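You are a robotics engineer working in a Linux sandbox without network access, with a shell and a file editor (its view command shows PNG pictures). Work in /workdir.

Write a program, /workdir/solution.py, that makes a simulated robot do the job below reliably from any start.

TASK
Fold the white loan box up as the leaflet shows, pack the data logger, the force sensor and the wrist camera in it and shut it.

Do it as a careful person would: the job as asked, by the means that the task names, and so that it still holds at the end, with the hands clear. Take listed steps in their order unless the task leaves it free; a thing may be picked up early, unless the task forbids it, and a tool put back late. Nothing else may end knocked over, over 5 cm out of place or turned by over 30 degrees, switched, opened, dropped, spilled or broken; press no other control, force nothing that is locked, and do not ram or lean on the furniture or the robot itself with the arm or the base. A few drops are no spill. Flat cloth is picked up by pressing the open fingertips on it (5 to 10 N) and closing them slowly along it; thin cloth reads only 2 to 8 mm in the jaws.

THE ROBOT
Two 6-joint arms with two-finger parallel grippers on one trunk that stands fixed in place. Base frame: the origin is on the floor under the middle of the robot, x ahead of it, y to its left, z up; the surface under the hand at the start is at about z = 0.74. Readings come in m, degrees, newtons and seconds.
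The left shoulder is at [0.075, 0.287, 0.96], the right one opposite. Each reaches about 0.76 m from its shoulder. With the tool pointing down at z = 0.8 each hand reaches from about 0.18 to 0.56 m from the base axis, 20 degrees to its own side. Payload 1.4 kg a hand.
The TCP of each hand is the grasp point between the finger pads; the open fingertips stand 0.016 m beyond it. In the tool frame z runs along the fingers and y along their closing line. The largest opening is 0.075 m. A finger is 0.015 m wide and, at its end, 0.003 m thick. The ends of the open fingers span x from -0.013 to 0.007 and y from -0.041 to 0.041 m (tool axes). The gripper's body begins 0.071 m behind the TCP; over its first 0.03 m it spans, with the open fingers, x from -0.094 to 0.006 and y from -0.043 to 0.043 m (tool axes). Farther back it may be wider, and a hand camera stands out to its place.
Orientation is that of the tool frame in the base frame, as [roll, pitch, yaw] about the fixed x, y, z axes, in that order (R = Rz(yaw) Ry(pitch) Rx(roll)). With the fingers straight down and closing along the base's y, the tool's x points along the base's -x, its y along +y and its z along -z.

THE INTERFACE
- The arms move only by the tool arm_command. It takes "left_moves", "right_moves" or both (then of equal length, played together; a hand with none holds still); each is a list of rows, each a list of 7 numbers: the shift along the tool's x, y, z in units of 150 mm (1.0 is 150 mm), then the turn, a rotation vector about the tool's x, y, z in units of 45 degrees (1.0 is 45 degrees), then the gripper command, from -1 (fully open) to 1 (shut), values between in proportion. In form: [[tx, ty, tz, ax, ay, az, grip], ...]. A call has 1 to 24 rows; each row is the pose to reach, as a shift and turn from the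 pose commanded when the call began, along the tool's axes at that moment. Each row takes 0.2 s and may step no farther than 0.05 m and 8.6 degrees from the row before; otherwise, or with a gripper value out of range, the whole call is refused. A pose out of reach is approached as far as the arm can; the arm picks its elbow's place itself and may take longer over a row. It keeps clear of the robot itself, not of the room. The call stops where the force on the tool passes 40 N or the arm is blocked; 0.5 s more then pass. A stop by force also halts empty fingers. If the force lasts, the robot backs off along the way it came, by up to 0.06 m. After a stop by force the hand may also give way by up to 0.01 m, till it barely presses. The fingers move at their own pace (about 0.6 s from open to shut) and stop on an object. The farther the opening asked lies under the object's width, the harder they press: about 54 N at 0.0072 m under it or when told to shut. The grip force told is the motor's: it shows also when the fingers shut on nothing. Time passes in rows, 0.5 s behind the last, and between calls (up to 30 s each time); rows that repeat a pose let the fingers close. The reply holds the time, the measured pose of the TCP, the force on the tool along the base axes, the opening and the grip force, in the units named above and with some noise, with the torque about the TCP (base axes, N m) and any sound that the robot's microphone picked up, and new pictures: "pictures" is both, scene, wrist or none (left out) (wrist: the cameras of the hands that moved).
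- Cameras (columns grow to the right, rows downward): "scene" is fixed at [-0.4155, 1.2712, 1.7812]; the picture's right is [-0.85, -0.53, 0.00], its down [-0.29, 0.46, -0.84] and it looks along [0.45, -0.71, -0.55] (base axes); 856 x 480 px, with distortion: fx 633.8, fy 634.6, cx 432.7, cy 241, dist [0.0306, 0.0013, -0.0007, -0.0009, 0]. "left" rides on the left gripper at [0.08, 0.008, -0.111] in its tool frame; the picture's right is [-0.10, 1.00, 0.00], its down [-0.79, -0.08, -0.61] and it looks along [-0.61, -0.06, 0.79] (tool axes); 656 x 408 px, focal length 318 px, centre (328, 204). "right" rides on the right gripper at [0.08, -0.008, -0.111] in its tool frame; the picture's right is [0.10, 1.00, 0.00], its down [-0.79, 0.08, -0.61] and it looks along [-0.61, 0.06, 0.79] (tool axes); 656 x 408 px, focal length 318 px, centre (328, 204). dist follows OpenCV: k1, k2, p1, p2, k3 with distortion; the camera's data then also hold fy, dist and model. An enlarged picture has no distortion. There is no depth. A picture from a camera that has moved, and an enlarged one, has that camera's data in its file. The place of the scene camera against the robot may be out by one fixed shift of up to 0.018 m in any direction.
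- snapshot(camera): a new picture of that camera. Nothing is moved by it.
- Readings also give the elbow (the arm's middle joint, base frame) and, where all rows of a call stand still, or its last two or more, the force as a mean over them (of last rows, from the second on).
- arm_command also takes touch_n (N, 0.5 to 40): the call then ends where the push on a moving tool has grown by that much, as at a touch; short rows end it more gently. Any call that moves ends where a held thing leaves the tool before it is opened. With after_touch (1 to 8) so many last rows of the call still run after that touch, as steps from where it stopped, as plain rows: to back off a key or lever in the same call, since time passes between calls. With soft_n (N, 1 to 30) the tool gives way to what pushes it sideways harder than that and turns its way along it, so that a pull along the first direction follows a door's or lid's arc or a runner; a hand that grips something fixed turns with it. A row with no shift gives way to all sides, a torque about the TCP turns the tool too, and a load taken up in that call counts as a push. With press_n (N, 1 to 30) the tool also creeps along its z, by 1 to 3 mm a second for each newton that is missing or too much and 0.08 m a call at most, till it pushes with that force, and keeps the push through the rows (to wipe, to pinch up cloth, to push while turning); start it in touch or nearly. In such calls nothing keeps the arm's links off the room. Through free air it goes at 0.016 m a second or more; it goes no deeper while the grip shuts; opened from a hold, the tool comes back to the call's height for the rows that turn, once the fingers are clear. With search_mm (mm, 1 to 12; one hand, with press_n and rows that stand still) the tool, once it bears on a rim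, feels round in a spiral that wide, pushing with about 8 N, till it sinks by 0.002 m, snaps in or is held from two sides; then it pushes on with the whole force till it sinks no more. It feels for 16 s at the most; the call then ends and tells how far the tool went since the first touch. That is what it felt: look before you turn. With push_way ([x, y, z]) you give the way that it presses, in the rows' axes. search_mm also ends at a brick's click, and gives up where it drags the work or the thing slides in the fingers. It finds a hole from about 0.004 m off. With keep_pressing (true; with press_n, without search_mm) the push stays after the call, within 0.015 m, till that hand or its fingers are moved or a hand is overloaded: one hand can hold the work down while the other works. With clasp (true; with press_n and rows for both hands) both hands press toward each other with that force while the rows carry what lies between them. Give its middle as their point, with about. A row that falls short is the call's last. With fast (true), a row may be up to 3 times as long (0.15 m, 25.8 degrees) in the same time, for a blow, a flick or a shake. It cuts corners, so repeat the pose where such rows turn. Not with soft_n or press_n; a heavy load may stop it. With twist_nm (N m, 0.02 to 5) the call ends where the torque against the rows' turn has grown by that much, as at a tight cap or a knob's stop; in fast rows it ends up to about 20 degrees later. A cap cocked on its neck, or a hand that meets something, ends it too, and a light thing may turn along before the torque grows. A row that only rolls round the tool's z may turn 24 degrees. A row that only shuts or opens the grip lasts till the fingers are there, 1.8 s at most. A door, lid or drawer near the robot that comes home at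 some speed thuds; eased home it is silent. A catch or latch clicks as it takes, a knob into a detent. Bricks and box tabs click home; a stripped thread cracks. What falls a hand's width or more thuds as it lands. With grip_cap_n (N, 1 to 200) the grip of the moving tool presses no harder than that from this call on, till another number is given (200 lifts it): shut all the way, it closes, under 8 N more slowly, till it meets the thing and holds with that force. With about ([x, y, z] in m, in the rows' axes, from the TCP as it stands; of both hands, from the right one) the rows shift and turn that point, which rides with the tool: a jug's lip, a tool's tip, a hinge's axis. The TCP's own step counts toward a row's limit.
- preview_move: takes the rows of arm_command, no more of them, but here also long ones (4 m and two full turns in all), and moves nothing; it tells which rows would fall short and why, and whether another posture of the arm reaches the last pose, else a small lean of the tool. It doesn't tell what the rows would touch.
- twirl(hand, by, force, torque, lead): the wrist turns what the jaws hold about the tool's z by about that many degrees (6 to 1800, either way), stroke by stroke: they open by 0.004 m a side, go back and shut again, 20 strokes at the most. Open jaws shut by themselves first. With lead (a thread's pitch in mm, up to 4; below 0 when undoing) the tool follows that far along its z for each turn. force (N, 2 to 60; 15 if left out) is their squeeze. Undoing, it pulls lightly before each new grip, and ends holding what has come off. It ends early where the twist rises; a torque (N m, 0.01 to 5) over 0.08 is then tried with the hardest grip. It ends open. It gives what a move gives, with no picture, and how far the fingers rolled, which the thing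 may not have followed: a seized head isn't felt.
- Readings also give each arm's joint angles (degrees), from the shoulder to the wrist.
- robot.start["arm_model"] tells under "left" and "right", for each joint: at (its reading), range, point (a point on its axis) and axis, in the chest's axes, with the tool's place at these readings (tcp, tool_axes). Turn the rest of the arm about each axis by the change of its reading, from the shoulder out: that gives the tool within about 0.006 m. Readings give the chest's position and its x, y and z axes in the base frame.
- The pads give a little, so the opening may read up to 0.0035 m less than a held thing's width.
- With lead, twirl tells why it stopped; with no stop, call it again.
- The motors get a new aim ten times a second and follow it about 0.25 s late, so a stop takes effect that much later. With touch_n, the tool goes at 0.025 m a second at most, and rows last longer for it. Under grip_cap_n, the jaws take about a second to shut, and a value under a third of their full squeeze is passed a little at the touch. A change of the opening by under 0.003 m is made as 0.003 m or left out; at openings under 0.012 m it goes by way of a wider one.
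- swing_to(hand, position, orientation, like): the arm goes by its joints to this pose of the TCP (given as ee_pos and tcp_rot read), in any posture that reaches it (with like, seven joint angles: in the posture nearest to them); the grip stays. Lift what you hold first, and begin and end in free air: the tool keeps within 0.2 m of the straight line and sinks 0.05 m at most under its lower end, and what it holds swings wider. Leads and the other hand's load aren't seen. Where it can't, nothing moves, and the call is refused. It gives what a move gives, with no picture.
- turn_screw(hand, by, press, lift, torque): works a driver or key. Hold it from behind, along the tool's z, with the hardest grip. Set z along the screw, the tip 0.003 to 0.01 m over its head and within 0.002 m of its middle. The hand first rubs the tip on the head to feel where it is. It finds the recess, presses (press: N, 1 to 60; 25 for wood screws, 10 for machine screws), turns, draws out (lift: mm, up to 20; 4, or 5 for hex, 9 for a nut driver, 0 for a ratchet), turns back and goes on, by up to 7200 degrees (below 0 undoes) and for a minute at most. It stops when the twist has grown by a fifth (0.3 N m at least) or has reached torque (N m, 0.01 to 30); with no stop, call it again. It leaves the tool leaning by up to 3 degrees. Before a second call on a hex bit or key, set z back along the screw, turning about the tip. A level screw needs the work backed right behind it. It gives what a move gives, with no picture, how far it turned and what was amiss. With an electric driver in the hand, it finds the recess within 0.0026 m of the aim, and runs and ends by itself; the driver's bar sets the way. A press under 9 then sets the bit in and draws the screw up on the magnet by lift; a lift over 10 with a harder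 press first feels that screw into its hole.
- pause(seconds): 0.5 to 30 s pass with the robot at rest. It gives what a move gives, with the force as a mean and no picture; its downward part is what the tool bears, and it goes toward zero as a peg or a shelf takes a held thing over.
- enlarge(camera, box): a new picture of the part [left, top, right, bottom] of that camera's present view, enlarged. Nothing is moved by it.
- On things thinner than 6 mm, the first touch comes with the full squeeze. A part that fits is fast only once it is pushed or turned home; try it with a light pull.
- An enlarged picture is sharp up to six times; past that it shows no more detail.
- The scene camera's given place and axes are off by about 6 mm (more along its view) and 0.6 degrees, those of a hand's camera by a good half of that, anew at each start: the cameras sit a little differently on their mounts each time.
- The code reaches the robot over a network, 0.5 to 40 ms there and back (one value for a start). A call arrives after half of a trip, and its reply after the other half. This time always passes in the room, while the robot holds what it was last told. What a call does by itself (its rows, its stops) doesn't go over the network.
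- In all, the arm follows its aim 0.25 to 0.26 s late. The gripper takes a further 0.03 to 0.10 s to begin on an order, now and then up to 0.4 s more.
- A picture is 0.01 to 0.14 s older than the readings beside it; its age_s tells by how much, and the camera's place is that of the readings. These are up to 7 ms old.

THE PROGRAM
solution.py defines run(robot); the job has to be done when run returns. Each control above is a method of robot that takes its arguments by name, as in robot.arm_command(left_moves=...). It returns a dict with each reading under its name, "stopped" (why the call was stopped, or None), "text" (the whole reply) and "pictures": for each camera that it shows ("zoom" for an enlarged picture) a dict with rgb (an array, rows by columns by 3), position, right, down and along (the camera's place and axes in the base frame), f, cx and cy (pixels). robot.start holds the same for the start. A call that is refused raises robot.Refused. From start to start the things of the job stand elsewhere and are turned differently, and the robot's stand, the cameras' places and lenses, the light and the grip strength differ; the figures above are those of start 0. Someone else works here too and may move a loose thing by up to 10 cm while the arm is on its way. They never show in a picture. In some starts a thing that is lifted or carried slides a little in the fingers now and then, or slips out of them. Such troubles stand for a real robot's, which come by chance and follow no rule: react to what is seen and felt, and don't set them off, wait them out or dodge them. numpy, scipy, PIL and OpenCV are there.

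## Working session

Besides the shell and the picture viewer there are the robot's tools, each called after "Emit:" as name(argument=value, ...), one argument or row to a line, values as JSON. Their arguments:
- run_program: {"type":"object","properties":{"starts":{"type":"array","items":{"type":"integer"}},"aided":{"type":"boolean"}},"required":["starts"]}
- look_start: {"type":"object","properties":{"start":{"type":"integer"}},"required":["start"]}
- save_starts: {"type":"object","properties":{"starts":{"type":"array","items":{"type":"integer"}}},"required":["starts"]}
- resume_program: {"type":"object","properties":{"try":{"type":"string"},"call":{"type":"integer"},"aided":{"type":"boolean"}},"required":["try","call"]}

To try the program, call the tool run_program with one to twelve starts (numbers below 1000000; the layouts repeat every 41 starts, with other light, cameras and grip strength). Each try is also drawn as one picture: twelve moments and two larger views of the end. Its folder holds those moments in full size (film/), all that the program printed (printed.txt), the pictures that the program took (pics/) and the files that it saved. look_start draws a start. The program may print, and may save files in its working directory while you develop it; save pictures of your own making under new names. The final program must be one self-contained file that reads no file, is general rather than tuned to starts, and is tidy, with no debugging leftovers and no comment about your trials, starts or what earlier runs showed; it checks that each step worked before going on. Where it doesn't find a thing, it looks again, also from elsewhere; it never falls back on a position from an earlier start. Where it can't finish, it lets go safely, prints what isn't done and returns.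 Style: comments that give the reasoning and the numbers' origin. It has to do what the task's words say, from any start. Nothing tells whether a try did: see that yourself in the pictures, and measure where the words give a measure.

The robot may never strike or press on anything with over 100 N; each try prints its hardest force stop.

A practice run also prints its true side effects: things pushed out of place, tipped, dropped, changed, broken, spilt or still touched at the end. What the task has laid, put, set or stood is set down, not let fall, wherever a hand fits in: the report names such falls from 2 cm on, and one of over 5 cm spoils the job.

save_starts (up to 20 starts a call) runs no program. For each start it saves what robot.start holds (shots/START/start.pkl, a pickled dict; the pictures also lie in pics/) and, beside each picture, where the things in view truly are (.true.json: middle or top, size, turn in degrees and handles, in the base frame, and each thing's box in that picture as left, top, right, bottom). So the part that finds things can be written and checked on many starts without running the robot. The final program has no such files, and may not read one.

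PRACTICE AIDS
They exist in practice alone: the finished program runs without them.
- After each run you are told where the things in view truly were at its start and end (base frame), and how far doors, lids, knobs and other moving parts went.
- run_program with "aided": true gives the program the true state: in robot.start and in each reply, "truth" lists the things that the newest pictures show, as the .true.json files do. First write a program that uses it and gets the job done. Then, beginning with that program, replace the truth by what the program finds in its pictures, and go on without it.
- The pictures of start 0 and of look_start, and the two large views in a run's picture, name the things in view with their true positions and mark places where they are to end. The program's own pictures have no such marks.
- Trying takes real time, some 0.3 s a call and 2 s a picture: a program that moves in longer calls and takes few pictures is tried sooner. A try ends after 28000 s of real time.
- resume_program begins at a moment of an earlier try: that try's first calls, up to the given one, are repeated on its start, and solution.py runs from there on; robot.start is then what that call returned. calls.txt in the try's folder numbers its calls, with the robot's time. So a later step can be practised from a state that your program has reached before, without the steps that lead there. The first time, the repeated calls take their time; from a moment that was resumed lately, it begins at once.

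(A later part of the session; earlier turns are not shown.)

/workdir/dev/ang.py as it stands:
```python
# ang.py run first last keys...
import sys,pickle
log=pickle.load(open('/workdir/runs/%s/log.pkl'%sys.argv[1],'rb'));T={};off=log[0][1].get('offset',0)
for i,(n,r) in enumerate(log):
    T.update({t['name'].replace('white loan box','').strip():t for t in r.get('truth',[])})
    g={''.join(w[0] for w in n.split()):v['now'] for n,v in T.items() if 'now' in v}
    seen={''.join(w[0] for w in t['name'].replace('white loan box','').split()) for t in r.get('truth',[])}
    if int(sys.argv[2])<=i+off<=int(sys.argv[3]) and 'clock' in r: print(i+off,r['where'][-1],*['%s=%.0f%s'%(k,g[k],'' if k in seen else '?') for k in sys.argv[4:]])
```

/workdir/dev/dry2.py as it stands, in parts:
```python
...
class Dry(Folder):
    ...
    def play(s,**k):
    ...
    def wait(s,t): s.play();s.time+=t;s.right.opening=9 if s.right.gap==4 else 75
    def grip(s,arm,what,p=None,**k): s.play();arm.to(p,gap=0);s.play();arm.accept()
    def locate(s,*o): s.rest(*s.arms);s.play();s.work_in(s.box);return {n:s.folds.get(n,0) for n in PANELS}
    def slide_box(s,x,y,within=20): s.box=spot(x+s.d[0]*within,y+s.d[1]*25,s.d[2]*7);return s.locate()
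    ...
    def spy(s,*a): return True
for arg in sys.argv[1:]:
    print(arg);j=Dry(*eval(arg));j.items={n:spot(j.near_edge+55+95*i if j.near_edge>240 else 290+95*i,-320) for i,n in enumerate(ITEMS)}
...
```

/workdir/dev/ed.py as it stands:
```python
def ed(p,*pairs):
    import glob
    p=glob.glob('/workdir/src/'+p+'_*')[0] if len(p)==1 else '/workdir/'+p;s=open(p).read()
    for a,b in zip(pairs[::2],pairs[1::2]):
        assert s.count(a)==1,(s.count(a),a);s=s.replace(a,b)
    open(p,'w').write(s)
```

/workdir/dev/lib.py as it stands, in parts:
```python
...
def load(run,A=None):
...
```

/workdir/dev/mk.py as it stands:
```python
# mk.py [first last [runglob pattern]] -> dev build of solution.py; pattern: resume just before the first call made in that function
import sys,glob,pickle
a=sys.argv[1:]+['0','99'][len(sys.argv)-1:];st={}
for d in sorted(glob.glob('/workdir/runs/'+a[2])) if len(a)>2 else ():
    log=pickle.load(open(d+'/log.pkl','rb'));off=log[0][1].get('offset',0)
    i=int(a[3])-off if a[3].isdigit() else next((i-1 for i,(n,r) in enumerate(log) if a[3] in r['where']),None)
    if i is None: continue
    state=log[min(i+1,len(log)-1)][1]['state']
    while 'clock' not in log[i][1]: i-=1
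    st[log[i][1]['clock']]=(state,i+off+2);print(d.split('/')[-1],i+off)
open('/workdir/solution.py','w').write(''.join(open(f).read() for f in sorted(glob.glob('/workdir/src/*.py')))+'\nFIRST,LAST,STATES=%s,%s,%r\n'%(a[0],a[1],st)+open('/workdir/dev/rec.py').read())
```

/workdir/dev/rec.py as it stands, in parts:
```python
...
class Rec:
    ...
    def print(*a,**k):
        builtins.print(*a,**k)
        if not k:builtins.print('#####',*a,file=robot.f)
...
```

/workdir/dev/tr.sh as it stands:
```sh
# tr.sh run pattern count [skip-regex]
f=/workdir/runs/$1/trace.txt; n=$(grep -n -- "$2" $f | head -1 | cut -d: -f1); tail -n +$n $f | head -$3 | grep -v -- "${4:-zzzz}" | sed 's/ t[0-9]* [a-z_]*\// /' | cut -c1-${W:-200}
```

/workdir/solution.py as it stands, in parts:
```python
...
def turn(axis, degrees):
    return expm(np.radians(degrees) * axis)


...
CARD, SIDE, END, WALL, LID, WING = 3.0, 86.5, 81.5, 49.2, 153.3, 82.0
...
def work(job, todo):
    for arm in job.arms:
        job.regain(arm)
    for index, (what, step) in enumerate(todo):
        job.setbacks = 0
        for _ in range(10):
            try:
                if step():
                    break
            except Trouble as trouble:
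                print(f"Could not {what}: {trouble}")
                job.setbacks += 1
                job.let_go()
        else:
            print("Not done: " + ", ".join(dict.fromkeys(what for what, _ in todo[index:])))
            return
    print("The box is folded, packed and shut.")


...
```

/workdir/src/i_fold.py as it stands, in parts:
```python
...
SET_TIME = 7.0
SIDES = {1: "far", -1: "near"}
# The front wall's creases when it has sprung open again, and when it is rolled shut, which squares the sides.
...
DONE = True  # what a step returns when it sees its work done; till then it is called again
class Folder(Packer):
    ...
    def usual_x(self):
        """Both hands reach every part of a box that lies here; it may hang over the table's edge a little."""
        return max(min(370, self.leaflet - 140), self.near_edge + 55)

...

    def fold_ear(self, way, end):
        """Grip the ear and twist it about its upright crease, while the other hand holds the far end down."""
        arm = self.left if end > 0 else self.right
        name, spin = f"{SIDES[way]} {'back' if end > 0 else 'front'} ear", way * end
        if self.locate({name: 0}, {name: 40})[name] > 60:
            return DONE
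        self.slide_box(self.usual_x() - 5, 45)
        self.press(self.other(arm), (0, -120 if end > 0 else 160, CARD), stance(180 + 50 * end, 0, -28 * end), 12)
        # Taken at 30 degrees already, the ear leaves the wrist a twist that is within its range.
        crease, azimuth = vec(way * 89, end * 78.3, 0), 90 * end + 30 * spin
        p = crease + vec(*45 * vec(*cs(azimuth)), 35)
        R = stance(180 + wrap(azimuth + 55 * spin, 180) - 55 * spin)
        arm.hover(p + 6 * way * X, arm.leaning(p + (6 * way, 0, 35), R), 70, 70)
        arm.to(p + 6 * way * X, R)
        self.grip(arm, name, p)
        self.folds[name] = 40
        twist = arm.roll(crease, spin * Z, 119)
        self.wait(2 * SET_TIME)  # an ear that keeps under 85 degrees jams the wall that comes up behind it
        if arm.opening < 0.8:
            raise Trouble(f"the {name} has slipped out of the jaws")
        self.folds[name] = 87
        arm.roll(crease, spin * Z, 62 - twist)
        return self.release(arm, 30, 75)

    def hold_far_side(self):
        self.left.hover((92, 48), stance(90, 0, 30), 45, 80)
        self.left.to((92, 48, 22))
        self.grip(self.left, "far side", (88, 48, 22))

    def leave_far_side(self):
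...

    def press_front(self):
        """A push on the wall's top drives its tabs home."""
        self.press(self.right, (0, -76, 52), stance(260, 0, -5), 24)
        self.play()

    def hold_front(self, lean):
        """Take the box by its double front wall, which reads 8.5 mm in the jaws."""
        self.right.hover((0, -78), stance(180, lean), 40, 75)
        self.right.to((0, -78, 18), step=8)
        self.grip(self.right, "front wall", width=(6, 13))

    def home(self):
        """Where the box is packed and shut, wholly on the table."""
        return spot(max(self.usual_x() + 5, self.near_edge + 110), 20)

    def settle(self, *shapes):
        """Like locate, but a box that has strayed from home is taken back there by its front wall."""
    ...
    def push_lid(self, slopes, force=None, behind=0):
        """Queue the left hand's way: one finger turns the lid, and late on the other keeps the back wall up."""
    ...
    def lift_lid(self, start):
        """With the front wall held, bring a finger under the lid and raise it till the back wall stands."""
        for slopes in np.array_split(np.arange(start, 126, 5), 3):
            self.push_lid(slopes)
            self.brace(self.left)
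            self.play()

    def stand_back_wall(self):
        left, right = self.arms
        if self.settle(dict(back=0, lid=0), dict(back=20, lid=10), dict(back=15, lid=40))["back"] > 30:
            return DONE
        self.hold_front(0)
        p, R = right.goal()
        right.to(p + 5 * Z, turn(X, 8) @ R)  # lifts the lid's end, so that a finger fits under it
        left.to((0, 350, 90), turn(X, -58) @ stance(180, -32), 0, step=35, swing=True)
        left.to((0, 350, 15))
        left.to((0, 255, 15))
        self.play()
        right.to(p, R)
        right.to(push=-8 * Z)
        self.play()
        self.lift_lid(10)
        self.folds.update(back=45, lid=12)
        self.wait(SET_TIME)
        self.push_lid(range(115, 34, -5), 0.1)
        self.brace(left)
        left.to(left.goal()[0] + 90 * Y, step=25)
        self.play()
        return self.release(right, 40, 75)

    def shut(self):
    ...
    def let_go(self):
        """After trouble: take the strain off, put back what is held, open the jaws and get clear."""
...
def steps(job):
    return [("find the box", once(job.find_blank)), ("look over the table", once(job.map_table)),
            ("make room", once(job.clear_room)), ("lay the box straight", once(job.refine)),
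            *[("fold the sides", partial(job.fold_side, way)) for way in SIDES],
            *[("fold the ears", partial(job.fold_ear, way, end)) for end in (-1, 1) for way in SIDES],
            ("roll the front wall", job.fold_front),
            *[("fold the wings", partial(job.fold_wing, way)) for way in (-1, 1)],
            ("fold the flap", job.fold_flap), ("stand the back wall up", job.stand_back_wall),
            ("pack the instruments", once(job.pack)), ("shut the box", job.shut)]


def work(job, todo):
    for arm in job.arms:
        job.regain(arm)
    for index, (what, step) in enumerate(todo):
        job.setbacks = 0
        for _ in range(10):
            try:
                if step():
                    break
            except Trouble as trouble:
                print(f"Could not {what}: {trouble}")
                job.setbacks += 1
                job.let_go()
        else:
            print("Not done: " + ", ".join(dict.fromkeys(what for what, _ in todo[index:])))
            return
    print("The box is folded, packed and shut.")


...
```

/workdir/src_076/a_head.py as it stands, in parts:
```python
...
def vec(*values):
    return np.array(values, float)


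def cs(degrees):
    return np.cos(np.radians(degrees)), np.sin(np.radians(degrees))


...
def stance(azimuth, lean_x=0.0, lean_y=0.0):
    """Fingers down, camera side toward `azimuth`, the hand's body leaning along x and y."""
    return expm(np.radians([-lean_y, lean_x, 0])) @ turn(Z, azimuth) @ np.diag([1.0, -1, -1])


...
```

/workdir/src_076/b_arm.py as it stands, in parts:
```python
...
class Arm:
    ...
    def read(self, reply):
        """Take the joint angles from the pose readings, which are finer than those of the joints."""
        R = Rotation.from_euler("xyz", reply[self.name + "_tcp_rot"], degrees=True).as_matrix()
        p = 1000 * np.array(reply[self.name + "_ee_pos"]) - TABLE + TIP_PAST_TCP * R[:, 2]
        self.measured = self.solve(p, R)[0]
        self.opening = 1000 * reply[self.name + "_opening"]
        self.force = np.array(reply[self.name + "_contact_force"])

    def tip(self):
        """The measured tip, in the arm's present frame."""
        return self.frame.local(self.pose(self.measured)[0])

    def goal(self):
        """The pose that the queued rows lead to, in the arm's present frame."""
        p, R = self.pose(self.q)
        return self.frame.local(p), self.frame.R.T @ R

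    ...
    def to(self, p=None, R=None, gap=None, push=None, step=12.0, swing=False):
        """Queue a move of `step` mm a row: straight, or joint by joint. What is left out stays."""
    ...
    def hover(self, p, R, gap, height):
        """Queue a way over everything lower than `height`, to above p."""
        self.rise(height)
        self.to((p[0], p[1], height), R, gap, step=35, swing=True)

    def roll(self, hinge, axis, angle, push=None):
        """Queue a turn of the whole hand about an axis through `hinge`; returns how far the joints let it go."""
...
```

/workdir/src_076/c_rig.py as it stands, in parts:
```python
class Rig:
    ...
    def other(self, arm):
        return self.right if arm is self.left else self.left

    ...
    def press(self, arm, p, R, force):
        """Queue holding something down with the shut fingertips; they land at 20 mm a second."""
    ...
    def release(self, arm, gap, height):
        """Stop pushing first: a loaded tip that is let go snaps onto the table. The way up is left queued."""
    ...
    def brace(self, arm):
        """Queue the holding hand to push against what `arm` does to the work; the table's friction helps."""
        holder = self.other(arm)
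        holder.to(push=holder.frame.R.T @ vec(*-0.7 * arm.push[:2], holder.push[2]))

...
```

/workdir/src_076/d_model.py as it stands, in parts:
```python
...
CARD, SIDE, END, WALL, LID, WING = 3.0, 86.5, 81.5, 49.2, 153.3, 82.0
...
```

```bash
cd /workdir && cat > dev/t21.py <<'E'
# back ears: min during front step, value before the back wall is raised, bw after each lift call
import sys,pickle,glob
for d in sorted(sum((glob.glob('/workdir/runs/'+g) for g in sys.argv[1:]),[])):
    try: log=pickle.load(open(d+'/log.pkl','rb'))
    except Exception: continue
    T={};m=[];b=None;out=[];wing=0
    for i,(n,r) in enumerate(log):
        T.update({t['name'].replace('white loan box','').strip():t for t in r.get('truth',[])})
        g={''.join(w[0] for w in n.split()):v['now'] for n,v in T.items() if 'now' in v}
        w=r['where']
        if 'fold_front' in w:m.append(g['rbe'])
        if 'fold_wing' in w:wing=max(wing,g['llw'],g['rlw'])
        if 'stand_back_wall' in w and 'lift_lid' not in w and not out:b=(g['lbe'],g['rbe'])
        if 'stand_back_wall' in w and 'lift_lid' in w and len(out)<3:out.append('%.0f/%.0f'%(g['bw'],g['l']))
    if m:print(d.split('/')[-1].replace('start','').ljust(8),'min rbe %.0f'%min(m),b,*out,'wing %.0f'%wing)
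E
python3 dev/t21.py '073_*' '076_*' '077_*'; python3 dev/ang.py 077_start240 343 456 rbe lbe rs | awk '{k=$3 $4; if(k!=p)print; p=k}' | head -30; sed -n '/^34[3-6] /p' runs/077_start240/trace.txt | cut -c1-170
```

```text
073_134  min rbe 88 (88.6, 87.8) -0/13 -0/10 90/28 wing 146
073_141  min rbe 88 (88.7, 87.8) 0/13 0/11 90/28 wing 147
073_143  min rbe 88 (88.6, 88.0) -0/13 -0/10 90/28 wing 148
073_146  min rbe 87 (88.8, 86.7) -0/13 70/11 90/26 wing 147
073_147  min rbe 87 (88.3, 86.6) -0/13 -0/11 90/27 wing 146
073_148  min rbe 87 (88.7, 86.8) -0/13 70/11 90/26 wing 148
073_149  min rbe 88 (88.4, 87.9) -0/13 -0/11 90/26 wing 146
073_150  min rbe 85 (89.0, 85.3) -0/13 -0/11 90/27 wing 148
073_154  min rbe 88 (88.7, 88.0) -0/13 -0/10 90/28 wing 146
076_167  min rbe 88 (88.7, 88.0) -0/13 -0/11 90/28 wing 149
076_193  min rbe 88 (88.7, 88.0) 0/13 70/11 90/29 wing 146
076_194  min rbe 88 (88.4, 87.6) -0/13 -0/11 90/26 wing 146
076_197  min rbe 88 (88.8, 88.2) 0/13 0/10 90/28 wing 145
076_198  min rbe 88 (88.9, 87.9) -0/13 -0/11 90/26 wing 146
076_199  min rbe 89 (88.8, 88.2) -0/13 -0/11 90/27 wing 148
076_200  min rbe 89 (88.4, 88.3) -0/13 -0/10 90/27 wing 146
076_201  min rbe 89 (89.0, 88.3) -0/13 -0/11 90/27 wing 146
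076_203  min rbe 88 (88.8, 88.0) -0/13 -0/11 90/29 wing 147
076_204  min rbe 88 (88.7, 88.2) -0/13 -0/10 90/27 wing 146
077_168  min rbe 88 (88.8, 88.0) -0/13 -0/10 90/26 wing 147
077_171  min rbe 88 (88.8, 88.0) -0/13 -0/11 90/26 wing 147
077_180  min rbe 88 (88.7, 88.1) -0/13 -0/10 90/26 wing 146
077_183  min rbe 88 (88.5, 88.0) -0/13 -0/11 90/26 wing 148
077_192  min rbe 88 (89.4, 87.9) 0/13 0/10 90/26 wing 154
077_205  min rbe 88 (88.9, 88.1) -0/13 -0/11 90/28 wing 148
077_206  min rbe 88 (89.0, 87.4) -0/13 -0/10 90/27 wing 147
077_207  min rbe 88 (88.4, 88.1) -0/13 -0/11 90/28 wing 147
077_208  min rbe 88 (89.1, 88.2) -0/13 -0/11 90/27 wing 156
077_240  min rbe 60 (88.4, 72.0) -0/38 -0/86 18/89 wing 148
344 grip rbe=87 lbe=89 rs=83
345 grip rbe=60 lbe=89 rs=89
346 grip rbe=61 lbe=89 rs=89
353 lock_front rbe=60 lbe=89 rs=90
370 release rbe=71 lbe=89 rs=89
372 press_front rbe=72 lbe=89 rs=89
380 grip rbe=72 lbe=88 rs=89
382 pinch_up rbe=72? lbe=88 rs=89
386 release rbe=72? lbe=88? rs=89
405 grip rbe=72 lbe=88 rs=89
409 grip rbe=72 lbe=88? rs=89
415 overfold rbe=72? lbe=88? rs=89
417 release rbe=72 lbe=88? rs=89
422 overfold rbe=72? lbe=88? rs=89
424 release rbe=72 lbe=88? rs=89
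426 look_at_box rbe=72? lbe=88 rs=89?
431 grip rbe=72 lbe=88 rs=89
434 pinch_up rbe=72? lbe=88 rs=89
435 grip rbe=72? lbe=88? rs=89
445 look_at_box rbe=72? lbe=88 rs=89?
450 grip rbe=72 lbe=88 rs=89
453 stand_back_wall rbe=72? lbe=88? rs=89
344 t630 hold_far_side/grip l[88 49 19] e[-4 1 -3] F[0 0 1] o45.0 |[2 -5 2] -1/0
345 t632 hold_far_side/grip l[85 50 19] e[-3 2 -3] F[3 0 0] o2.1 |[-1 -5 2] -1/0 rbe=60 rs=89
```

```bash
cd /workdir; python3 - <<'E'
exec(open('/workdir/dev/ed.py').read())
ed('i','''        self.left.hover((92, 48), stance(90, 0, 30), 45, 80)
        self.left.to((92, 48, 22))
        self.grip(self.left, "far side", (88, 48, 22))
''','''        """The hand leans out of the other one's way, with its inner finger 10 mm short of the back ear."""
        self.left.hover((92, 38), stance(90, 0, 35), 45, 80)
        self.left.to((92, 38, 22))
        self.grip(self.left, "far side", (88, 38, 22))
''','''    def fold_ear(self, way, end):
        """Grip the ear and twist it about its upright crease, while the other hand holds the far end down."""
        arm = self.left if end > 0 else self.right
        name, spin = f"{SIDES[way]} {'back' if end > 0 else 'front'} ear", way * end
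        if self.locate({name: 0}, {name: 40})[name] > 60:
            return DONE
        self.slide_box(self.usual_x() - 5, 45)
        self.press(self.other(arm), (0, -120 if end > 0 else 160, CARD), stance(180 + 50 * end, 0, -28 * end), 12)
        # Taken at 30 degrees already, the ear leaves the wrist a twist that is within its range.
        crease, azimuth = vec(way * 89, end * 78.3, 0), 90 * end + 30 * spin
        p = crease + vec(*45 * vec(*cs(azimuth)), 35)
        R = stance(180 + wrap(azimuth + 55 * spin, 180) - 55 * spin)
''','''    def twist_ear(self, way, end, angle):
        """Grip an ear that stands within 30 degrees of `angle`, and overfold it about its upright crease."""
        arm = self.left if end > 0 else self.right
        name, spin, crease = f"{SIDES[way]} {ENDS[end]} ear", way * end, vec(way * 89, end * 78.3, 0)
        p = crease + vec(*45 * vec(*cs(90 * end + angle * spin)), 35)
        R = stance(180 + (angle - 90) * spin)
''','''        twist = arm.roll(crease, spin * Z, 119)
''','''        angle += arm.roll(crease, spin * Z, 149 - angle)
''','''        arm.roll(crease, spin * Z, 62 - twist)
        return self.release(arm, 30, 75)
''','''        arm.roll(crease, spin * Z, 92 - angle)
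        self.release(arm, 30, 75)

    def fold_ear(self, way, end):
        """The other hand holds the blank's other end down."""
        name, holder = f"{SIDES[way]} {ENDS[end]} ear", self.right if end > 0 else self.left
        if self.locate({name: 0}, {name: 40})[name] > 60:
            return DONE
        self.slide_box(self.usual_x() - 5, 45)
        self.press(holder, (0, -120 if end > 0 else 160, CARD), stance(180 + 50 * end, 0, -28 * end), 12)
        return self.twist_ear(way, end, 30)  # taken at 30 degrees already, it leaves a twist within the wrist's range
''','''SIDES = {1: "far", -1: "near"}''','''SIDES, ENDS = {1: "far", -1: "near"}, {-1: "front", 1: "back"}''',
'''for end in (-1, 1) for way in SIDES]''','''for end in ENDS for way in SIDES]''',
'''        self.folds.update(back=45, lid=12)
        self.wait(SET_TIME)
        self.push_lid(range(115, 34, -5), 0.1)
        self.brace(left)
        left.to(left.goal()[0] + 90 * Y, step=25)
        self.play()
        return self.release(right, 40, 75)
''','''        jammed = left.tip()[1] > left.goal()[0][1] + 11
        self.folds.update(dict(back=10, lid=35) if jammed else dict(back=45, lid=12))
        self.wait(0.5 if jammed else SET_TIME)
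        self.push_lid(range(115, 34, -5), 0.1)
        self.brace(left)
        left.to(left.goal()[0] + 90 * Y, step=25)
        self.release(right, 40, 75)
        return self.refold_back_ears() if jammed else None

    def refold_back_ears(self):
        """The back wall catches under an ear that has come open a little."""
        self.settle(dict(back=15, lid=45))
        self.press_front(12)
        for way in SIDES:
            self.twist_ear(way, 1, 80)
''','''    def press_front(self):
        """A push on the wall's top drives its tabs home."""
        self.press(self.right, (0, -76, 52), stance(260, 0, -5), 24)
''','''    def press_front(self):
        """A push on the wall's top drives its tabs home."""
        self.press(self.right, (0, -76, 52), stance(260, 0, -5), 24)
''','''        self.press_front(12)
''','''        self.press(self.right, (0, -68, 51), stance(180, 0, -50), 12)
''','''dict(back=0, lid=0), dict(back=20, lid=10), dict(back=15, lid=40))["back"] > 30:''','''*(dict(back=back, lid=lid) for back, lid in ((0, 0), (20, 10), (15, 40), (45, 45))))["back"] > 30:''')
import numpy as np
wrap=lambda d,p:(d+p/2)%p-p/2
for way in(1,-1):
  for end in(1,-1):
    s=way*end;az=90*end+30*s;print(180+wrap(az+55*s,180)-55*s,180-60*s)
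E
python3 dev/dry2.py 150,560,0,0,0 220,600,1,1,1 220,600,-1,-1,-1 220,600,1,-1,-1 330,720,0,0,0 2>&1 | tail -30
```

```text
120.0 120
240.0 240
240.0 240
120.0 120
150,560,0,0,0
  CLOSE hands 12 fold_front:296 lock_front:275 release:92
  CLOSE hands 12 fold_front:297 leave_far_side:183 release:90
220,600,1,1,1
  CLOSE joint 0 fold_side:143 start_near_side:94
  CLOSE hands 12 fold_front:296 lock_front:275 release:92
  CLOSE hands 12 fold_front:297 leave_far_side:183 release:90
220,600,-1,-1,-1
  CLOSE joint 1 fold_side:143 start_near_side:94
  CLOSE hands 12 fold_front:296 lock_front:275 release:92
  CLOSE hands 12 fold_front:297 leave_far_side:183 release:90
220,600,1,-1,-1
  CLOSE hands 12 fold_front:296 lock_front:275 release:92
  CLOSE hands 12 fold_front:297 leave_far_side:183 release:90
330,720,0,0,0
  CLOSE hands 12 fold_front:296 lock_front:275 release:92
  CLOSE hands 12 fold_front:297 leave_far_side:183 release:90
time 648.9000000000007
```

```bash
cd /workdir && for d in runs/07[1367]_*; do grep "stand_back_wall/lift_lid" $d/trace.txt | sed -n 3p | grep -o "e\[[^]]*\]" | head -1; done | tr '\n' ' '; echo; python3 dev/mk.py 14 99 077_start240 stand_back_wall
```

```text
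e[-4 1 -3] e[-5 3 -6] e[-4 2 -4] e[-4 1 -2] e[-4 1 -2] e[-3 3 -4] e[-5 3 -4] e[-4 2 -4] e[-4 0 -2] e[-4 2 -4] e[-4 1 -3] e[-4 1 -2] e[-2 3 -5] e[-6 3 -4] e[-2 2 -3] e[-5 3 -5] e[-5 1 -5] e[-5 3 -3] e[-4 1 -4] e[-4 1 -2] e[-4 2 -4] e[-3 3 -4] e[-2 3 -3] e[-4 2 -3] e[-4 3 -3] e[-4 3 -4] e[-6 0 0] e[-5 3 -4] e[-3 2 -2] e[-2 3 -4] e[-1 3 -4] e[-4 3 -5] e[-4 1 -2] e[-5 3 -6] e[-2 2 -4] e[-4 1 -2] e[-4 2 -4] e[15 22 2] 
077_start240 448
```

Emit:
resume_program(
  try="077_start240",
  call=448,
  aided=true,
)

```text
start 240: the program ran to its end; ended at 1706 s after 408 calls; force stops 0; side effects: none; picture: runs/078_start240/film.png
truly, at the start (base frame, m): white loan box middle [0.365, 0.119, 0.741], turned 22.0 degrees; data logger middle [0.526, -0.301, 0.75], turned 16.0 degrees; white loan box inside top [0.365, 0.12, 0.743], turned 22.0 degrees; force sensor middle [0.364, -0.276, 0.75], turned 100.0 degrees; wrist camera middle [0.257, -0.261, 0.75], turned 109.0 degrees; white loan box left side middle [0.263, 0.077, 0.741], turned to 0.0 degrees (shut 90.0, open 0.0); white loan box left front ear middle [0.303, -0.023, 0.741], turned to -0.0 degrees (shut 90.0, open 0.0); white loan box front wall middle [0.406, 0.02, 0.741], turned to -0.0 degrees (shut 90.0, open 0.0); white loan box left back ear middle [0.223, 0.175, 0.741], turned to 0.0 degrees (shut 90.0, open 0.0); white loan box wall top middle [0.416, -0.006, 0.741], turned to -0.0 degrees (shut 90.0, open 0.0); white loan box inner wall middle [0.426, -0.031, 0.741], turned to -0.0 degrees (shut 90.0, open 0.0); white loan box back wall middle [0.325, 0.217, 0.741], turned to -0.0 degrees (shut 90.0, open 0.0); white loan box right side middle [0.468, 0.16, 0.741],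 turned to -0.0 degrees (shut 90.0, open 0.0); white loan box right front ear middle [0.509, 0.061, 0.741], turned to -0.0 degrees (shut 90.0, open 0.0); white loan box left lid wing middle [0.193, 0.275, 0.741], turned to 0.0 degrees (shut 90.0, open 0.0); white loan box right back ear middle [0.428, 0.258, 0.741], turned to 0.0 degrees (shut 90.0, open 0.0)
truly, at the end (base frame, m): white loan box middle [0.381, -0.049, 0.741], turned -2.0 degrees; data logger middle [0.338, -0.042, 0.753], turned 8.0 degrees; white loan box inside top [0.381, -0.047, 0.743], turned -2.0 degrees; force sensor middle [0.413, -0.056, 0.753], turned 98.0 degrees; wrist camera middle [0.336, -0.085, 0.753], turned -172.0 degrees; white loan box wall top middle [0.378, -0.127, 0.791], turned to 89.9 degrees (shut 90.0, open 0.0); white loan box inner wall middle [0.378, -0.123, 0.766], turned to 89.2 degrees (shut 90.0, open 0.0); white loan box front wall middle [0.378, -0.13, 0.766], turned to 89.4 degrees (shut 90.0, open 0.0); white loan box lid middle [0.386, 0.089, 0.826], turned to 74.5 degrees (shut 90.0, open 0.0); white loan box lid flap middle [0.386, 0.088, 0.919], turned to 34.1 degrees (shut 90.0, open 0.0); white loan box left lid wing middle [0.303, 0.074, 0.831], turned to 88.6 degrees (shut 90.0, open 0.0); white loan box left side middle [0.294, -0.045, 0.766], turned to 89.3 degrees (shut 90.0, open 0.0); white loan box right side middle [0.468, -0.052, 0.766], turned to 89.4 degrees (shut 90.0, open 0.0); white loan box right lid wing middle [0.486, 0.081, 0.829], turned to 16.6 degrees (shut 90.0, open 0.0); white loan box back wall middle [0.385, 0.057, 0.746], turned to 9.4 degrees (shut 90.0, open 0.0); white loan box left back ear middle [0.324, 0.025, 0.766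], turned to 103.6 degrees (shut 90.0, open 0.0)
truly, parts that move: white loan box left side turns from 90 (shut) to 0 (open) degrees: 0 at the start, 0 to 139.2 on the way, 89.3 at the end; white loan box left front ear turns from 90 (shut) to 0 (open) degrees: -0 at the start, -6.7 to 150 on the way, 89.6 at the end; white loan box front wall turns from 90 (shut) to 0 (open) degrees: -0 at the start, -4.1 to 90.7 on the way, 89.4 at the end; white loan box left back ear turns from 90 (shut) to 0 (open) degrees: 0 at the start, -6.8 to 172 on the way, 103.6 at the end; white loan box wall top turns from 90 (shut) to 0 (open) degrees: -0 at the start, -0 to 95.6 on the way, 89.9 at the end; white loan box inner wall turns from 90 (shut) to 0 (open) degrees: -0 at the start, -0 to 108.2 on the way, 89.2 at the end; white loan box back wall turns from 90 (shut) to 0 (open) degrees: -0 at the start, -4.8 to 25.5 on the way, 9.4 at the end; white loan box right side turns from 90 (shut) to 0 (open) degrees: -0 at the start, -0 to 140.7 on the way, 89.4 at the end
Could not stand the back wall up: the far back ear is not in the jaws, which read 15.2 mm
Could not pack the instruments: the box is not seen in the shape that it should have
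Could not shut the box: the box is not seen in the shape that it should have
Could not shut the box: the box is not seen in the shape that it should have
Could not shut the box: the box is not seen in the shape that it should have
Could not shut the box: the box is not seen in the shape that it should have
Not done: shut the box
```

```bash
cd /workdir; W=170 dev/tr.sh 078_start240 "lift_lid" 150 'fit\|look_at\|hold_front\|let_go' | head -62
```

```text
464 lift_lid l[0 213 115] e[0 0 -1] F[1 1 -3] o0.0 r[0 -80 15] e[1 -2 -1] F[-1 -3 9] o8.6 |[4 -7 3] 0/1 l=37
465 lift_lid l[-3 112 132] e[-3 -3 3] F[0 2 1] o10.0 r[0 -78 15] e[1 0 0] F[-3 -3 10] o8.6 |[5 -6 2] -1/0 l=87
466 lift_lid l[11 86 71] e[11 18 3] F[0 16 7] o74.7 r[2 -98 15] e[3 -20 -1] F[0 -8 10] o9.1 |[7 -27 1] 0/0 bw=24 iw=95 lbe=103 rbe=125 wt=86
467 stand_back_wall |[7 -27 1] 0/0 bw=26 l=85 rbe=129
468 release l[2 254 92] e F[0 -2 2] o0.0 r[-1 -84 16] e[0 -6 0] F[0 -2 3] o8.6 |[4 -11 1] -1/0 iw=97 l=41 wt=84
469 release l[4 322 92] e[4 2 -1] F[-1 -1 1] o0.0 |[4 -11 2] -1/0 lbe=89 rbe=88
470 release r[-2 -83 16] e[0 -5 0] F[-1 -2 1] o39.6 |[4 -11 1] -1/0
476 grip l[48 88 37] e[-3 2 2] F[-1 1 4] o68.9 r[-5 -77 31] e[-5 -9 -19] F[-1 -1 11] o0.0 |[-46 -127 1] -16/0 bw=0 l=28 rlw=80
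477 grip l[39 52 88] e[-5 -34 53] F[-2 1 17] o15.3 |[-45 -128 1] -15/0 l=60 lf=46 rlw=72
##### Could not stand the back wall up: the far back ear is not in the jaws, which read 15.2 mm
498 release r[-3 -80 20] e[-2 -1 -2] F[-3 -1 0] o8.6 |[1 -7 3] -1/0
499 release r[-3 -80 20] e[-2 -1 -1] F[-3 -2 1] o39.6 |[0 -8 1] -1/0 wt=82
508 stand_back_wall l[-5 276 14] e F[1 3 -3] o0.0 r[-3 -82 19] e[-2 -4 -3] F[1 1 -2] o8.6 |[-1 -7 12] -0/7
509 stand_back_wall l[-5 252 14] e[-5 -3 -1] F[1 1 -2] o0.0 |[-1 -7 12] -0/7
510 stand_back_wall r[0 -76 16] e[2 2 -1] F[0 0 8] o8.6 |[5 -3 2] -0/0
511 lift_lid l[0 211 119] e[0 -1 3] F[0 0 -2] o0.0 r[0 -76 16] e[2 2 -1] F[-1 -3 9] o8.6 |[5 -3 2] -0/0 l=47
512 lift_lid l[-4 112 132] e[-4 -3 2] F[-1 1 1] o10.0 r[0 -76 16] e[2 3 -1] F[-2 -3 8] o8.6 |[5 -3 2] -0/0 l=84
513 lift_lid l[3 74 73] e[3 7 5] F[-1 11 10] o74.6 r[0 -79 16] e[1 -1 -1] F[0 -3 10] o8.6 |[6 -8 1] -1/0 bw=12 l=124 lbe=165 llw=103
514 stand_back_wall |[6 -8 1] -1/0 l=126
515 release l[5 256 92] e F[0 -1 1] o0.0 r[0 -81 17] e[2 -3 0] F[0 -1 3] o8.6 |[6 -8 1] -1/0 l=72 lbe=99 llw=89
516 release l[3 322 91] e[3 2 -2] F[-1 -2 1] o0.0 |[6 -8 1] -1/0 bw=9
517 release r[0 -81 17] e[2 -3 0] F[0 -1 0] o39.6 |[6 -8 1] -1/0
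526 stand_back_wall l[-4 277 14] e F[1 1 -2] o0.0 r[-3 -82 17] e[-1 -4 -3] F[2 1 -1] o8.6 |[-1 -7 12] -0/7
527 stand_back_wall l[-5 253 15] e[-5 -2 0] F[1 1 -2] o0.0 |[-1 -7 12] -0/7
528 stand_back_wall r[-1 -76 15] e[0 2 -1] F[-2 -2 9] o8.6 |[3 -3 2] -1/0
529 lift_lid l[0 210 121] e[0 -3 5] F[-1 0 -2] o0.0 r[-1 -76 15] e[0 2 -1] F[0 -1 11] o8.6 |[3 -3 2] -1/0
530 lift_lid l[-5 111 133] e[-5 -4 3] F[1 0 1] o10.0 r[-2 -75 15] e[0 3 0] F[-2 -4 10] o8.6 |[3 -3 2] -1/0 l=90
531 lift_lid l[-2 71 76] e[-2 3 8] F[-1 10 9] o74.2 r[-1 -79 15] e[1 -1 0] F[-2 -4 9] o8.5 |[4 -7 1] -1/0 l=127 lbe=168 llw=100
532 stand_back_wall |[4 -7 1] -1/0 bw=11
533 release l[4 255 92] e F[-1 -2 0] o0.0 r[-1 -80 16] e[1 -2 0] F[-1 -1 2] o8.5 |[4 -7 1] -1/0 l=74 lbe=101 llw=89
534 release l[3 322 92] e[3 3 -1] F[-1 -2 0] o0.0 |[4 -7 1] -1/0 bw=9
535 release r[-1 -80 16] e[1 -2 0] F[0 0 1] o39.5 |[4 -7 1] -1/0
544 stand_back_wall l[-4 276 14] e F[1 2 -1] o0.0 r[-2 -81 18] e[-1 -4 -3] F[2 1 -1] o8.6 |[1 -6 12] -0/7
545 stand_back_wall l[-5 253 14] e[-5 -2 -1] F[1 1 -2] o0.0 |[1 -6 12] -0/7
546 stand_back_wall r[1 -76 16] e[1 2 0] F[0 0 8] o8.6 |[6 -2 2] -1/0
547 lift_lid l[-1 210 120] e[-1 -2 5] F[0 0 -2] o0.0 r[0 -75 16] e[1 3 0] F[-1 -2 9] o8.6 |[6 -2 2] -1/0
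548 lift_lid l[-7 111 131] e[-7 -4 1] F[-1 1 1] o10.0 r[0 -75 16] e[1 3 0] F[-1 -2 8] o8.6 |[6 -2 2] -1/0 l=90
549 lift_lid l[-2 71 77] e[-2 3 9] F[-1 9 11] o74.7 r[0 -79 16] e[1 -1 0] F[-1 -3 9] o8.6 |[6 -7 1] -1/0 l=127 lbe=168 llw=99
550 stand_back_wall |[7 -7 1] -1/0 bw=11
551 release l[4 255 91] e F[-1 -1 1] o0.0 r[0 -80 17] e[1 -2 0] F[0 -1 3] o8.6 |[7 -7 1] -1/0 l=74 lbe=101 llw=89
552 release l[3 322 91] e[3 3 -2] F[-1 -2 0] o0.0 |[6 -7 1] -1/0 bw=9
553 release r[0 -80 17] e[1 -2 0] F[-1 -1 1] o39.6 |[6 -7 1] -1/0
562 stand_back_wall l[-5 276 14] e F[0 1 -1] o0.0 r[-2 -81 18] e[-2 -3 -4] F[1 2 -2] o8.6 |[0 -6 12] -0/7
563 stand_back_wall l[-5 252 13] e[-5 -3 -2] F[1 2 -1] o0.0 |[0 -7 12] -0/7
564 stand_back_wall r[0 -76 16] e[1 2 -1] F[-1 -2 8] o8.6 |[3 -3 2] -0/1
565 lift_lid l[0 211 120] e[0 -2 4] F[0 0 -1] o0.0 r[0 -76 16] e[1 2 -1] F[-1 -1 10] o8.6 |[3 -3 2] -0/0
566 lift_lid l[-6 111 131] e[-6 -4 2] F[-1 2 1] o10.0 r[0 -75 16] e[0 3 -1] F[-2 -2 9] o8.6 |[3 -3 2] -0/0 l=90
567 lift_lid l[-2 71 76] e[-2 3 8] F[-1 10 10] o74.4 r[0 -79 16] e[0 -1 -1] F[-2 -4 10] o8.6 |[5 -7 1] -1/0 l=127 lbe=168 llw=99
568 stand_back_wall |[5 -8 1] -1/0 bw=11
569 release l[3 255 92] e F[-2 -1 1] o0.0 r[0 -80 17] e[0 -2 0] F[-2 -1 1] o8.6 |[5 -7 1] -1/0 l=74 lbe=101 lf=34 llw=89
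570 release l[4 323 91] e[4 3 -1] F[-1 -2 -1] o0.0 |[5 -7 1] -1/0 bw=9
571 release r[0 -80 17] e[0 -2 0] F[-1 -1 2] o39.6 |[5 -7 1] -1/0
580 stand_back_wall l[-6 276 14] e F[1 1 -2] o0.0 r[-1 -82 18] e[-1 -4 -3] F[2 1 -2] o8.6 |[1 -7 12] -1/7
581 stand_back_wall l[-6 253 13] e[-6 -2 -2] F[0 0 -2] o0.0 |[1 -7 12] -1/7
582 stand_back_wall r[0 -77 16] e[0 2 -1] F[-1 -1 8] o8.6 |[2 -4 2] -1/0
583 lift_lid l[0 210 119] e[0 -2 4] F[0 0 0] o0.0 r[0 -76 16] e[0 2 -1] F[-1 -2 8] o8.6 |[3 -3 2] -1/0
584 lift_lid l[-7 111 130] e[-7 -5 0] F[-1 1 2] o10.0 r[0 -76 16] e[0 2 0] F[-1 -1 9] o8.6 |[3 -3 2] -1/0 l=90
585 lift_lid l[-2 72 76] e[-2 4 8] F[-1 10 10] o74.7 r[-1 -78 16] e[0 0 -1] F[-2 -4 8] o8.5 |[3 -5 1] -2/0 l=127 lbe=168 llw=99
586 stand_back_wall |[4 -6 1] -2/0 bw=11
587 release l[3 255 91] e F[-2 -2 0] o0.0 r[0 -79 16] e[0 -1 0] F[-2 0 1] o8.5 |[4 -6 1] -2/0 l=75 lbe=102 llw=89
588 release l[2 322 91] e[2 2 -2] F[-1 -2 1] o0.0 |[4 -6 1] -2/0 bw=9
589 release r[0 -79 16] e[0 -1 0] F[-1 -1 1] o39.5 |[4 -6 1] -2/0
```

```bash
cd /workdir; python3 - <<'E'
exec(open('/workdir/dev/ed.py').read())
ed('i','''        for way in SIDES:
            self.twist_ear(way, 1, 80)
''','''        self.left.to((0, 80, 180), stance(180, -15, 10), step=35, swing=True)  # over the lid
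        self.play()
        for way in SIDES:
            self.twist_ear(way, 1, 80)
''')
E
python3 dev/mk.py 14 99 077_start240 stand_back_wall; sed -i 's/for _ in range(10):/for _ in range(4):/' solution.py
```

```text
077_start240 448
```

Emit:
resume_program(
  try="077_start240",
  call=448,
  aided=true,
)

```text
start 240: the program ran to its end; ended at 1260 s after 156 calls; force stops 0; side effects: loan box roll is still touched; picture: runs/079_start240/film.png
truly, at the start (base frame, m): white loan box middle [0.365, 0.119, 0.741], turned 22.0 degrees; data logger middle [0.526, -0.301, 0.75], turned 16.0 degrees; white loan box inside top [0.365, 0.12, 0.743], turned 22.0 degrees; force sensor middle [0.364, -0.276, 0.75], turned 100.0 degrees; wrist camera middle [0.257, -0.261, 0.75], turned 109.0 degrees; white loan box left side middle [0.263, 0.077, 0.741], turned to 0.0 degrees (shut 90.0, open 0.0); white loan box left front ear middle [0.303, -0.023, 0.741], turned to -0.0 degrees (shut 90.0, open 0.0); white loan box front wall middle [0.406, 0.02, 0.741], turned to -0.0 degrees (shut 90.0, open 0.0); white loan box left back ear middle [0.223, 0.175, 0.741], turned to 0.0 degrees (shut 90.0, open 0.0); white loan box wall top middle [0.416, -0.006, 0.741], turned to -0.0 degrees (shut 90.0, open 0.0); white loan box inner wall middle [0.426, -0.031, 0.741], turned to -0.0 degrees (shut 90.0, open 0.0); white loan box back wall middle [0.325, 0.217, 0.741], turned to -0.0 degrees (shut 90.0, open 0.0); white loan box right side middle [0.468, 0.16, 0.741], turned to -0.0 degrees (shut 90.0, open 0.0); white loan box right front ear middle [0.509, 0.061, 0.741], turned to -0.0 degrees (shut 90.0, open 0.0); white loan box left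 lid wing middle [0.193, 0.275, 0.741], turned to 0.0 degrees (shut 90.0, open 0.0); white loan box right back ear middle [0.428, 0.258, 0.741], turned to 0.0 degrees (shut 90.0, open 0.0)
truly, at the end (base frame, m): white loan box middle [0.382, -0.005, 0.741], turned -5.0 degrees; data logger middle [0.526, -0.301, 0.75], turned 16.0 degrees; white loan box inside top [0.383, -0.003, 0.743], turned -5.0 degrees; force sensor middle [0.379, -0.326, 0.75], turned 95.0 degrees; wrist camera middle [0.284, -0.323, 0.75], turned 180.0 degrees; white loan box wall top middle [0.376, -0.082, 0.791], turned to 88.4 degrees (shut 90.0, open 0.0); white loan box left back ear middle [0.33, 0.079, 0.766], turned to 88.9 degrees (shut 90.0, open 0.0); white loan box front wall middle [0.376, -0.086, 0.766], turned to 90.3 degrees (shut 90.0, open 0.0); white loan box inner wall middle [0.376, -0.079, 0.766], turned to 90.7 degrees (shut 90.0, open 0.0); white loan box back wall middle [0.391, 0.101, 0.744], turned to 6.4 degrees (shut 90.0, open 0.0); white loan box left side middle [0.296, 0.003, 0.766], turned to 89.2 degrees (shut 90.0, open 0.0); white loan box left lid wing middle [0.314, 0.171, 0.819], turned to 88.1 degrees (shut 90.0, open 0.0); white loan box right back ear middle [0.448, 0.069, 0.766], turned to 88.8 degrees (shut 90.0, open 0.0); white loan box lid middle [0.398, 0.176, 0.804], turned to 42.2 degrees (shut 90.0, open 0.0); white loan box right side middle [0.469, -0.012, 0.766], turned to 90.4 degrees (shut 90.0, open 0.0); white loan box right lid wing middle [0.48, 0.157, 0.819], turned to 84.8 degrees (shut 90.0, open 0.0)
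truly, parts that move: white loan box left side turns from 90 (shut) to 0 (open) degrees: 0 at the start, 0 to 89.5 on the way, 89.2 at the end; white loan box left front ear turns from 90 (shut) to 0 (open) degrees: -0 at the start, -0 to -0 on the way, -0 at the end; white loan box front wall turns from 90 (shut) to 0 (open) degrees: -0 at the start, -0 to 90.5 on the way, 90.3 at the end; white loan box left back ear turns from 90 (shut) to 0 (open) degrees: 0 at the start, 0 to 148.6 on the way, 88.9 at the end; white loan box wall top turns from 90 (shut) to 0 (open) degrees: -0 at the start, -0 to 90.2 on the way, 88.4 at the end; white loan box inner wall turns from 90 (shut) to 0 (open) degrees: -0 at the start, -0 to 97.6 on the way, 90.7 at the end; white loan box back wall turns from 90 (shut) to 0 (open) degrees: -0 at the start, -0.1 to 23.8 on the way, 6.4 at the end; white loan box right side turns from 90 (shut) to 0 (open) degrees: -0 at the start, -0 to 90.4 on the way, 90.4 at the end
Not done: stand the back wall up, pack the instruments, shut the box
```

```bash
cd /workdir; W=170 dev/tr.sh 079_start240 "lift_lid" 130 'fit\|look_at\|hold_front\|let_go' | head -44;  python3 dev/ang.py 077_start206 380 470 bw l rbe | grep "lift_lid\|stand_back"
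```

```text
464 lift_lid l[0 214 114] e[0 1 -1] F[0 2 -3] o0.0 r[-2 -79 15] e[0 -1 0] F[-2 -4 9] o8.6 |[5 -6 3] -1/1 bw=12 l=38
465 lift_lid l[-3 112 132] e[-3 -3 2] F[0 1 1] o10.0 r[-1 -79 15] e[0 0 -1] F[-2 -2 10] o8.6 |[5 -6 2] -1/0 l=86
466 lift_lid l[10 86 76] e[10 18 8] F[1 19 5] o74.7 r[2 -101 16] e[3 -22 0] F[1 -11 9] o9.2 |[8 -29 1] 0/0 bw=19 iw=94 l=89 lbe=97 rbe=108 wt=86
467 stand_back_wall |[8 -29 1] 0/0 rbe=114
468 release l[1 253 92] e F[-1 -2 1] o0.0 r[-2 -84 16] e[0 -6 0] F[-1 -2 3] o8.6 |[4 -12 1] -1/0 iw=97 l=43 lbe=89 rbe=88 wt=83
469 release l[2 322 91] e[2 2 -2] F[-2 -2 1] o0.0 |[4 -11 1] -1/0 bw=5
470 release r[-3 -82 16] e[-1 -4 0] F[-2 -1 0] o39.6 |[4 -11 1] -1/0
476 refold_back_ears l[-2 79 177] e[-2 -1 -3] F[-2 0 0] o74.7 r[0 -68 50] e[0 0 0] F[0 -2 15] o0.0 |[3 -6 1] -1/0
477 grip l[46 86 32] e[-5 0 -3] F[-1 0 1] o70.9 |[3 -6 1] -1/0 iw=95
478 grip l[42 85 28] e[-3 -1 -7] F[4 -2 0] o2.1 |[3 -5 2] 0/0 rbe=79
480 twist_ear l[64 38 26] e[-3 1 -2] F[-2 0 2] o2.1 |[3 -5 1] 0/0 rbe=147
481 twist_ear |[3 -5 1] 0/0
482 release l[40 74 27] e[-1 -1 -1] F[4 -2 1] o2.1 |[3 -5 1] 0/0 rbe=92 wt=85
483 release l[40 75 27] e[-2 0 -1] F[2 0 0] o30.2 |[3 -5 1] 0/0 rbe=89
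484 grip l[-54 90 34] e[-3 4 -1] F[0 0 1] o69.7 |[3 -5 1] 0/0
485 grip l[-44 86 33] e[0 0 -2] F[-3 1 0] o2.0 |[4 -4 2] -2/0 l=41 lbe=79
487 twist_ear l[-63 41 34] e[2 1 1] F[2 -2 0] o2.0 |[4 -4 1] -2/0 lbe=147
488 twist_ear |[4 -4 1] -2/0
489 release l[-42 76 34] e[1 -1 1] F[2 -1 0] o2.0 |[4 -4 1] -2/0 lbe=92
490 release l[-45 77 31] e[-1 1 -2] F[2 -2 -1] o30.0 |[4 -4 1] -2/0 lbe=89
499 stand_back_wall l[-5 276 15] e F[0 1 -1] o0.0 r[-2 -81 19] e[-1 -3 -3] F[2 2 -2] o8.6 |[0 -6 12] -1/7
500 stand_back_wall l[-5 252 15] e[-5 -3 0] F[1 1 -3] o0.0 |[0 -6 12] -1/7
501 stand_back_wall r[2 -76 17] e[2 2 0] F[1 -1 9] o8.6 |[5 -2 2] -1/0
502 lift_lid l[0 211 119] e[0 -2 3] F[0 0 -1] o0.0 r[2 -75 16] e[2 3 -1] F[-2 -2 8] o8.6 |[5 -2 2] -1/0 l=50
503 lift_lid l[-5 111 131] e[-5 -4 2] F[0 1 2] o10.0 r[1 -74 17] e[2 3 -1] F[-1 -3 9] o8.6 |[5 -2 2] -1/0 bw=13 l=87
504 lift_lid l[10 86 72] e[10 18 4] F[0 16 6] o74.7 r[5 -101 16] e[5 -23 -1] F[0 -10 11] o9.2 |[8 -30 1] 0/0 bw=23 iw=92 rbe=93 wt=89
505 stand_back_wall |[8 -30 1] 0/0 l=85 rlw=85
506 release l[2 254 91] e F[-1 -2 1] o0.0 r[1 -83 17] e[1 -5 0] F[0 -2 2] o8.7 |[4 -12 1] -1/0 iw=94 l=44 rbe=89 wt=86
507 release l[3 322 90] e[3 2 -2] F[0 -2 1] o0.0 |[4 -11 1] -1/0 bw=7
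508 release r[0 -82 17] e[0 -5 0] F[-1 -1 0] o39.6 |[4 -11 1] -1/0
514 refold_back_ears l[-1 79 178] e[-1 -1 -2] F[-1 1 -1] o74.6 r[0 -68 50] e[0 0 0] F[1 -1 14] o0.0 |[3 -6 1] -1/0
515 grip l[46 85 33] e[-4 -1 -2] F[0 0 1] o69.9 |[3 -6 1] -1/0
516 grip l[41 85 29] e[-4 -1 -6] F[3 -2 -1] o2.1 |[3 -5 2] 0/0 rbe=79
518 twist_ear l[62 37 28] e[-3 1 -2] F[-3 2 1] o2.1 |[3 -5 1] 0/0 rbe=147
519 twist_ear |[3 -5 1] 0/0
520 release l[40 76 29] e[0 1 -1] F[4 -1 -1] o2.1 |[3 -5 1] 0/0 rbe=92
521 release l[40 77 29] e[-1 2 -1] F[1 -2 -2] o30.2 |[3 -5 1] 0/0 rbe=89
522 grip l[-54 88 32] e[-3 2 -3] F[0 0 1] o69.7 |[3 -5 1] 0/0 iw=92
523 grip l[-46 86 32] e[-1 0 -3] F[-2 1 0] o2.0 |[4 -3 2] -2/0 l=42 lbe=80
525 twist_ear l[-64 43 33] e[2 2 1] F[1 -1 -1] o2.0 |[4 -3 2] -2/0 lbe=147
526 twist_ear |[4 -2 1] -2/0
527 release l[-45 76 33] e[0 -1 1] F[2 -1 1] o2.0 |[4 -3 1] -2/0 lbe=92
528 release l[-45 76 33] e[0 -1 1] F[1 -1 0] o30.0 |[4 -3 1] -2/0 lbe=89
537 stand_back_wall l[-5 264 14] e F[1 1 -1] o0.0 r[-1 -82 18] e[-1 -3 -3] F[1 1 -2] o8.6 |[1 -7 12] -1/7
417 stand_back_wall bw=-0? l=-0 rbe=87?
418 stand_back_wall bw=-0? l=0 rbe=87?
419 stand_back_wall bw=-0? l=6 rbe=87?
420 lift_lid bw=-0? l=13 rbe=87?
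421 lift_lid bw=-0? l=10 rbe=87?
422 lift_lid bw=90 l=27 rbe=90
423 stand_back_wall bw=90 l=28 rbe=90
424 stand_back_wall bw=90? l=12 rbe=90?
425 stand_back_wall bw=44 l=12? rbe=89
```

```bash
cd /workdir; python3 - <<'E'
s=open('src/i_fold.py').read()
a=s.index('    def stand_back_wall(self):');b=s.index('    def refold_back_ears')
s=s[:a]+'''    def push_wall(self, angles, force):
        """Turn the back wall by a fingertip 11 mm from its top."""
        for angle in angles:
            c, s = cs(angle)
            self.left.to((0, END + 38 * c + CARD * s, 38 * s), push=force * vec(0, -s, c), step=8)
        self.brace(self.left)
        self.play()

    def stand_back_wall(self):
        """The flat lid is the lever for this. A bent one would only bend further, but lets the finger reach the wall."""
        left, right = self.arms
        folds = self.settle(*(dict(back=back, lid=lid) for back, lid in ((0, 0), (20, 10), (10, 45), (45, 45))))
        if folds["back"] > 30:
            return DONE
        bent = folds["lid"] > 28
        self.hold_front(0)
        p, R = right.goal()
        right.to(p + 5 * Z, turn(X, 8) @ R)  # lifts the lid's end, so that a finger fits under it
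        left.to((0, 350, 90), turn(X, -58) @ stance(180, -32), 0, step=35, swing=True)
        left.to((0, 350, 15))
        left.to((0, 120 if bent else 255, 15), turn(X, -58) @ stance(180, -20 if bent else -32))
        self.play()
        right.to(p, R)
        right.to(push=-8 * Z)
        self.play()
        if bent:
            self.push_wall(range(25, 91, 5), 7)
        else:
            self.lift_lid(10)
        jammed = left.tip()[1] > left.goal()[0][1] + 11
        self.folds.update(back=10 if jammed else 45, lid=42 if jammed or bent else 12)
        self.wait(0.5 if jammed else SET_TIME)
        if bent:
            self.push_wall(range(85, 34, -5), 0)
        else:
            self.push_lid(range(115, 34, -5), 0.1)
        self.brace(left)
        left.to(left.goal()[0] * (1, 0, 1) + 320 * Y, step=25)
        self.play()
        self.release(right, 40, 75)
        return self.refold_back_ears() if jammed else None

'''+s[b:]
s=s.replace('''        else:
            print("Not done: "''','''        else:
            job.let_go()
            print("Not done: "''')
open('src/i_fold.py','w').write(s)
E
cat > /tmp/dr.py <<'E'
import sys;sys.argv=['x','220,600,0,0,0']
src=open('/workdir/dev/dry2.py').read();exec(src[:src.index('for arg in sys.argv')])
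for xe,leaf in((150,560),(220,600),(330,720)):
    j=Dry(xe,leaf,0,0,0);j.box=j.home();j.folds=dict(back=10,lid=45);print(xe)
    try:j.stand_back_wall();j.locate();j.refold_back_ears();j.locate()
    except Trouble as e: print(e,traceback.format_exc()[-600:])
E
python3 /tmp/dr.py; python3 dev/mk.py 14 99 077_start240 stand_back_wall; sed -i 's/for _ in range(10):/for _ in range(4):/' solution.py
```

```text
150
220
330
077_start240 448
```

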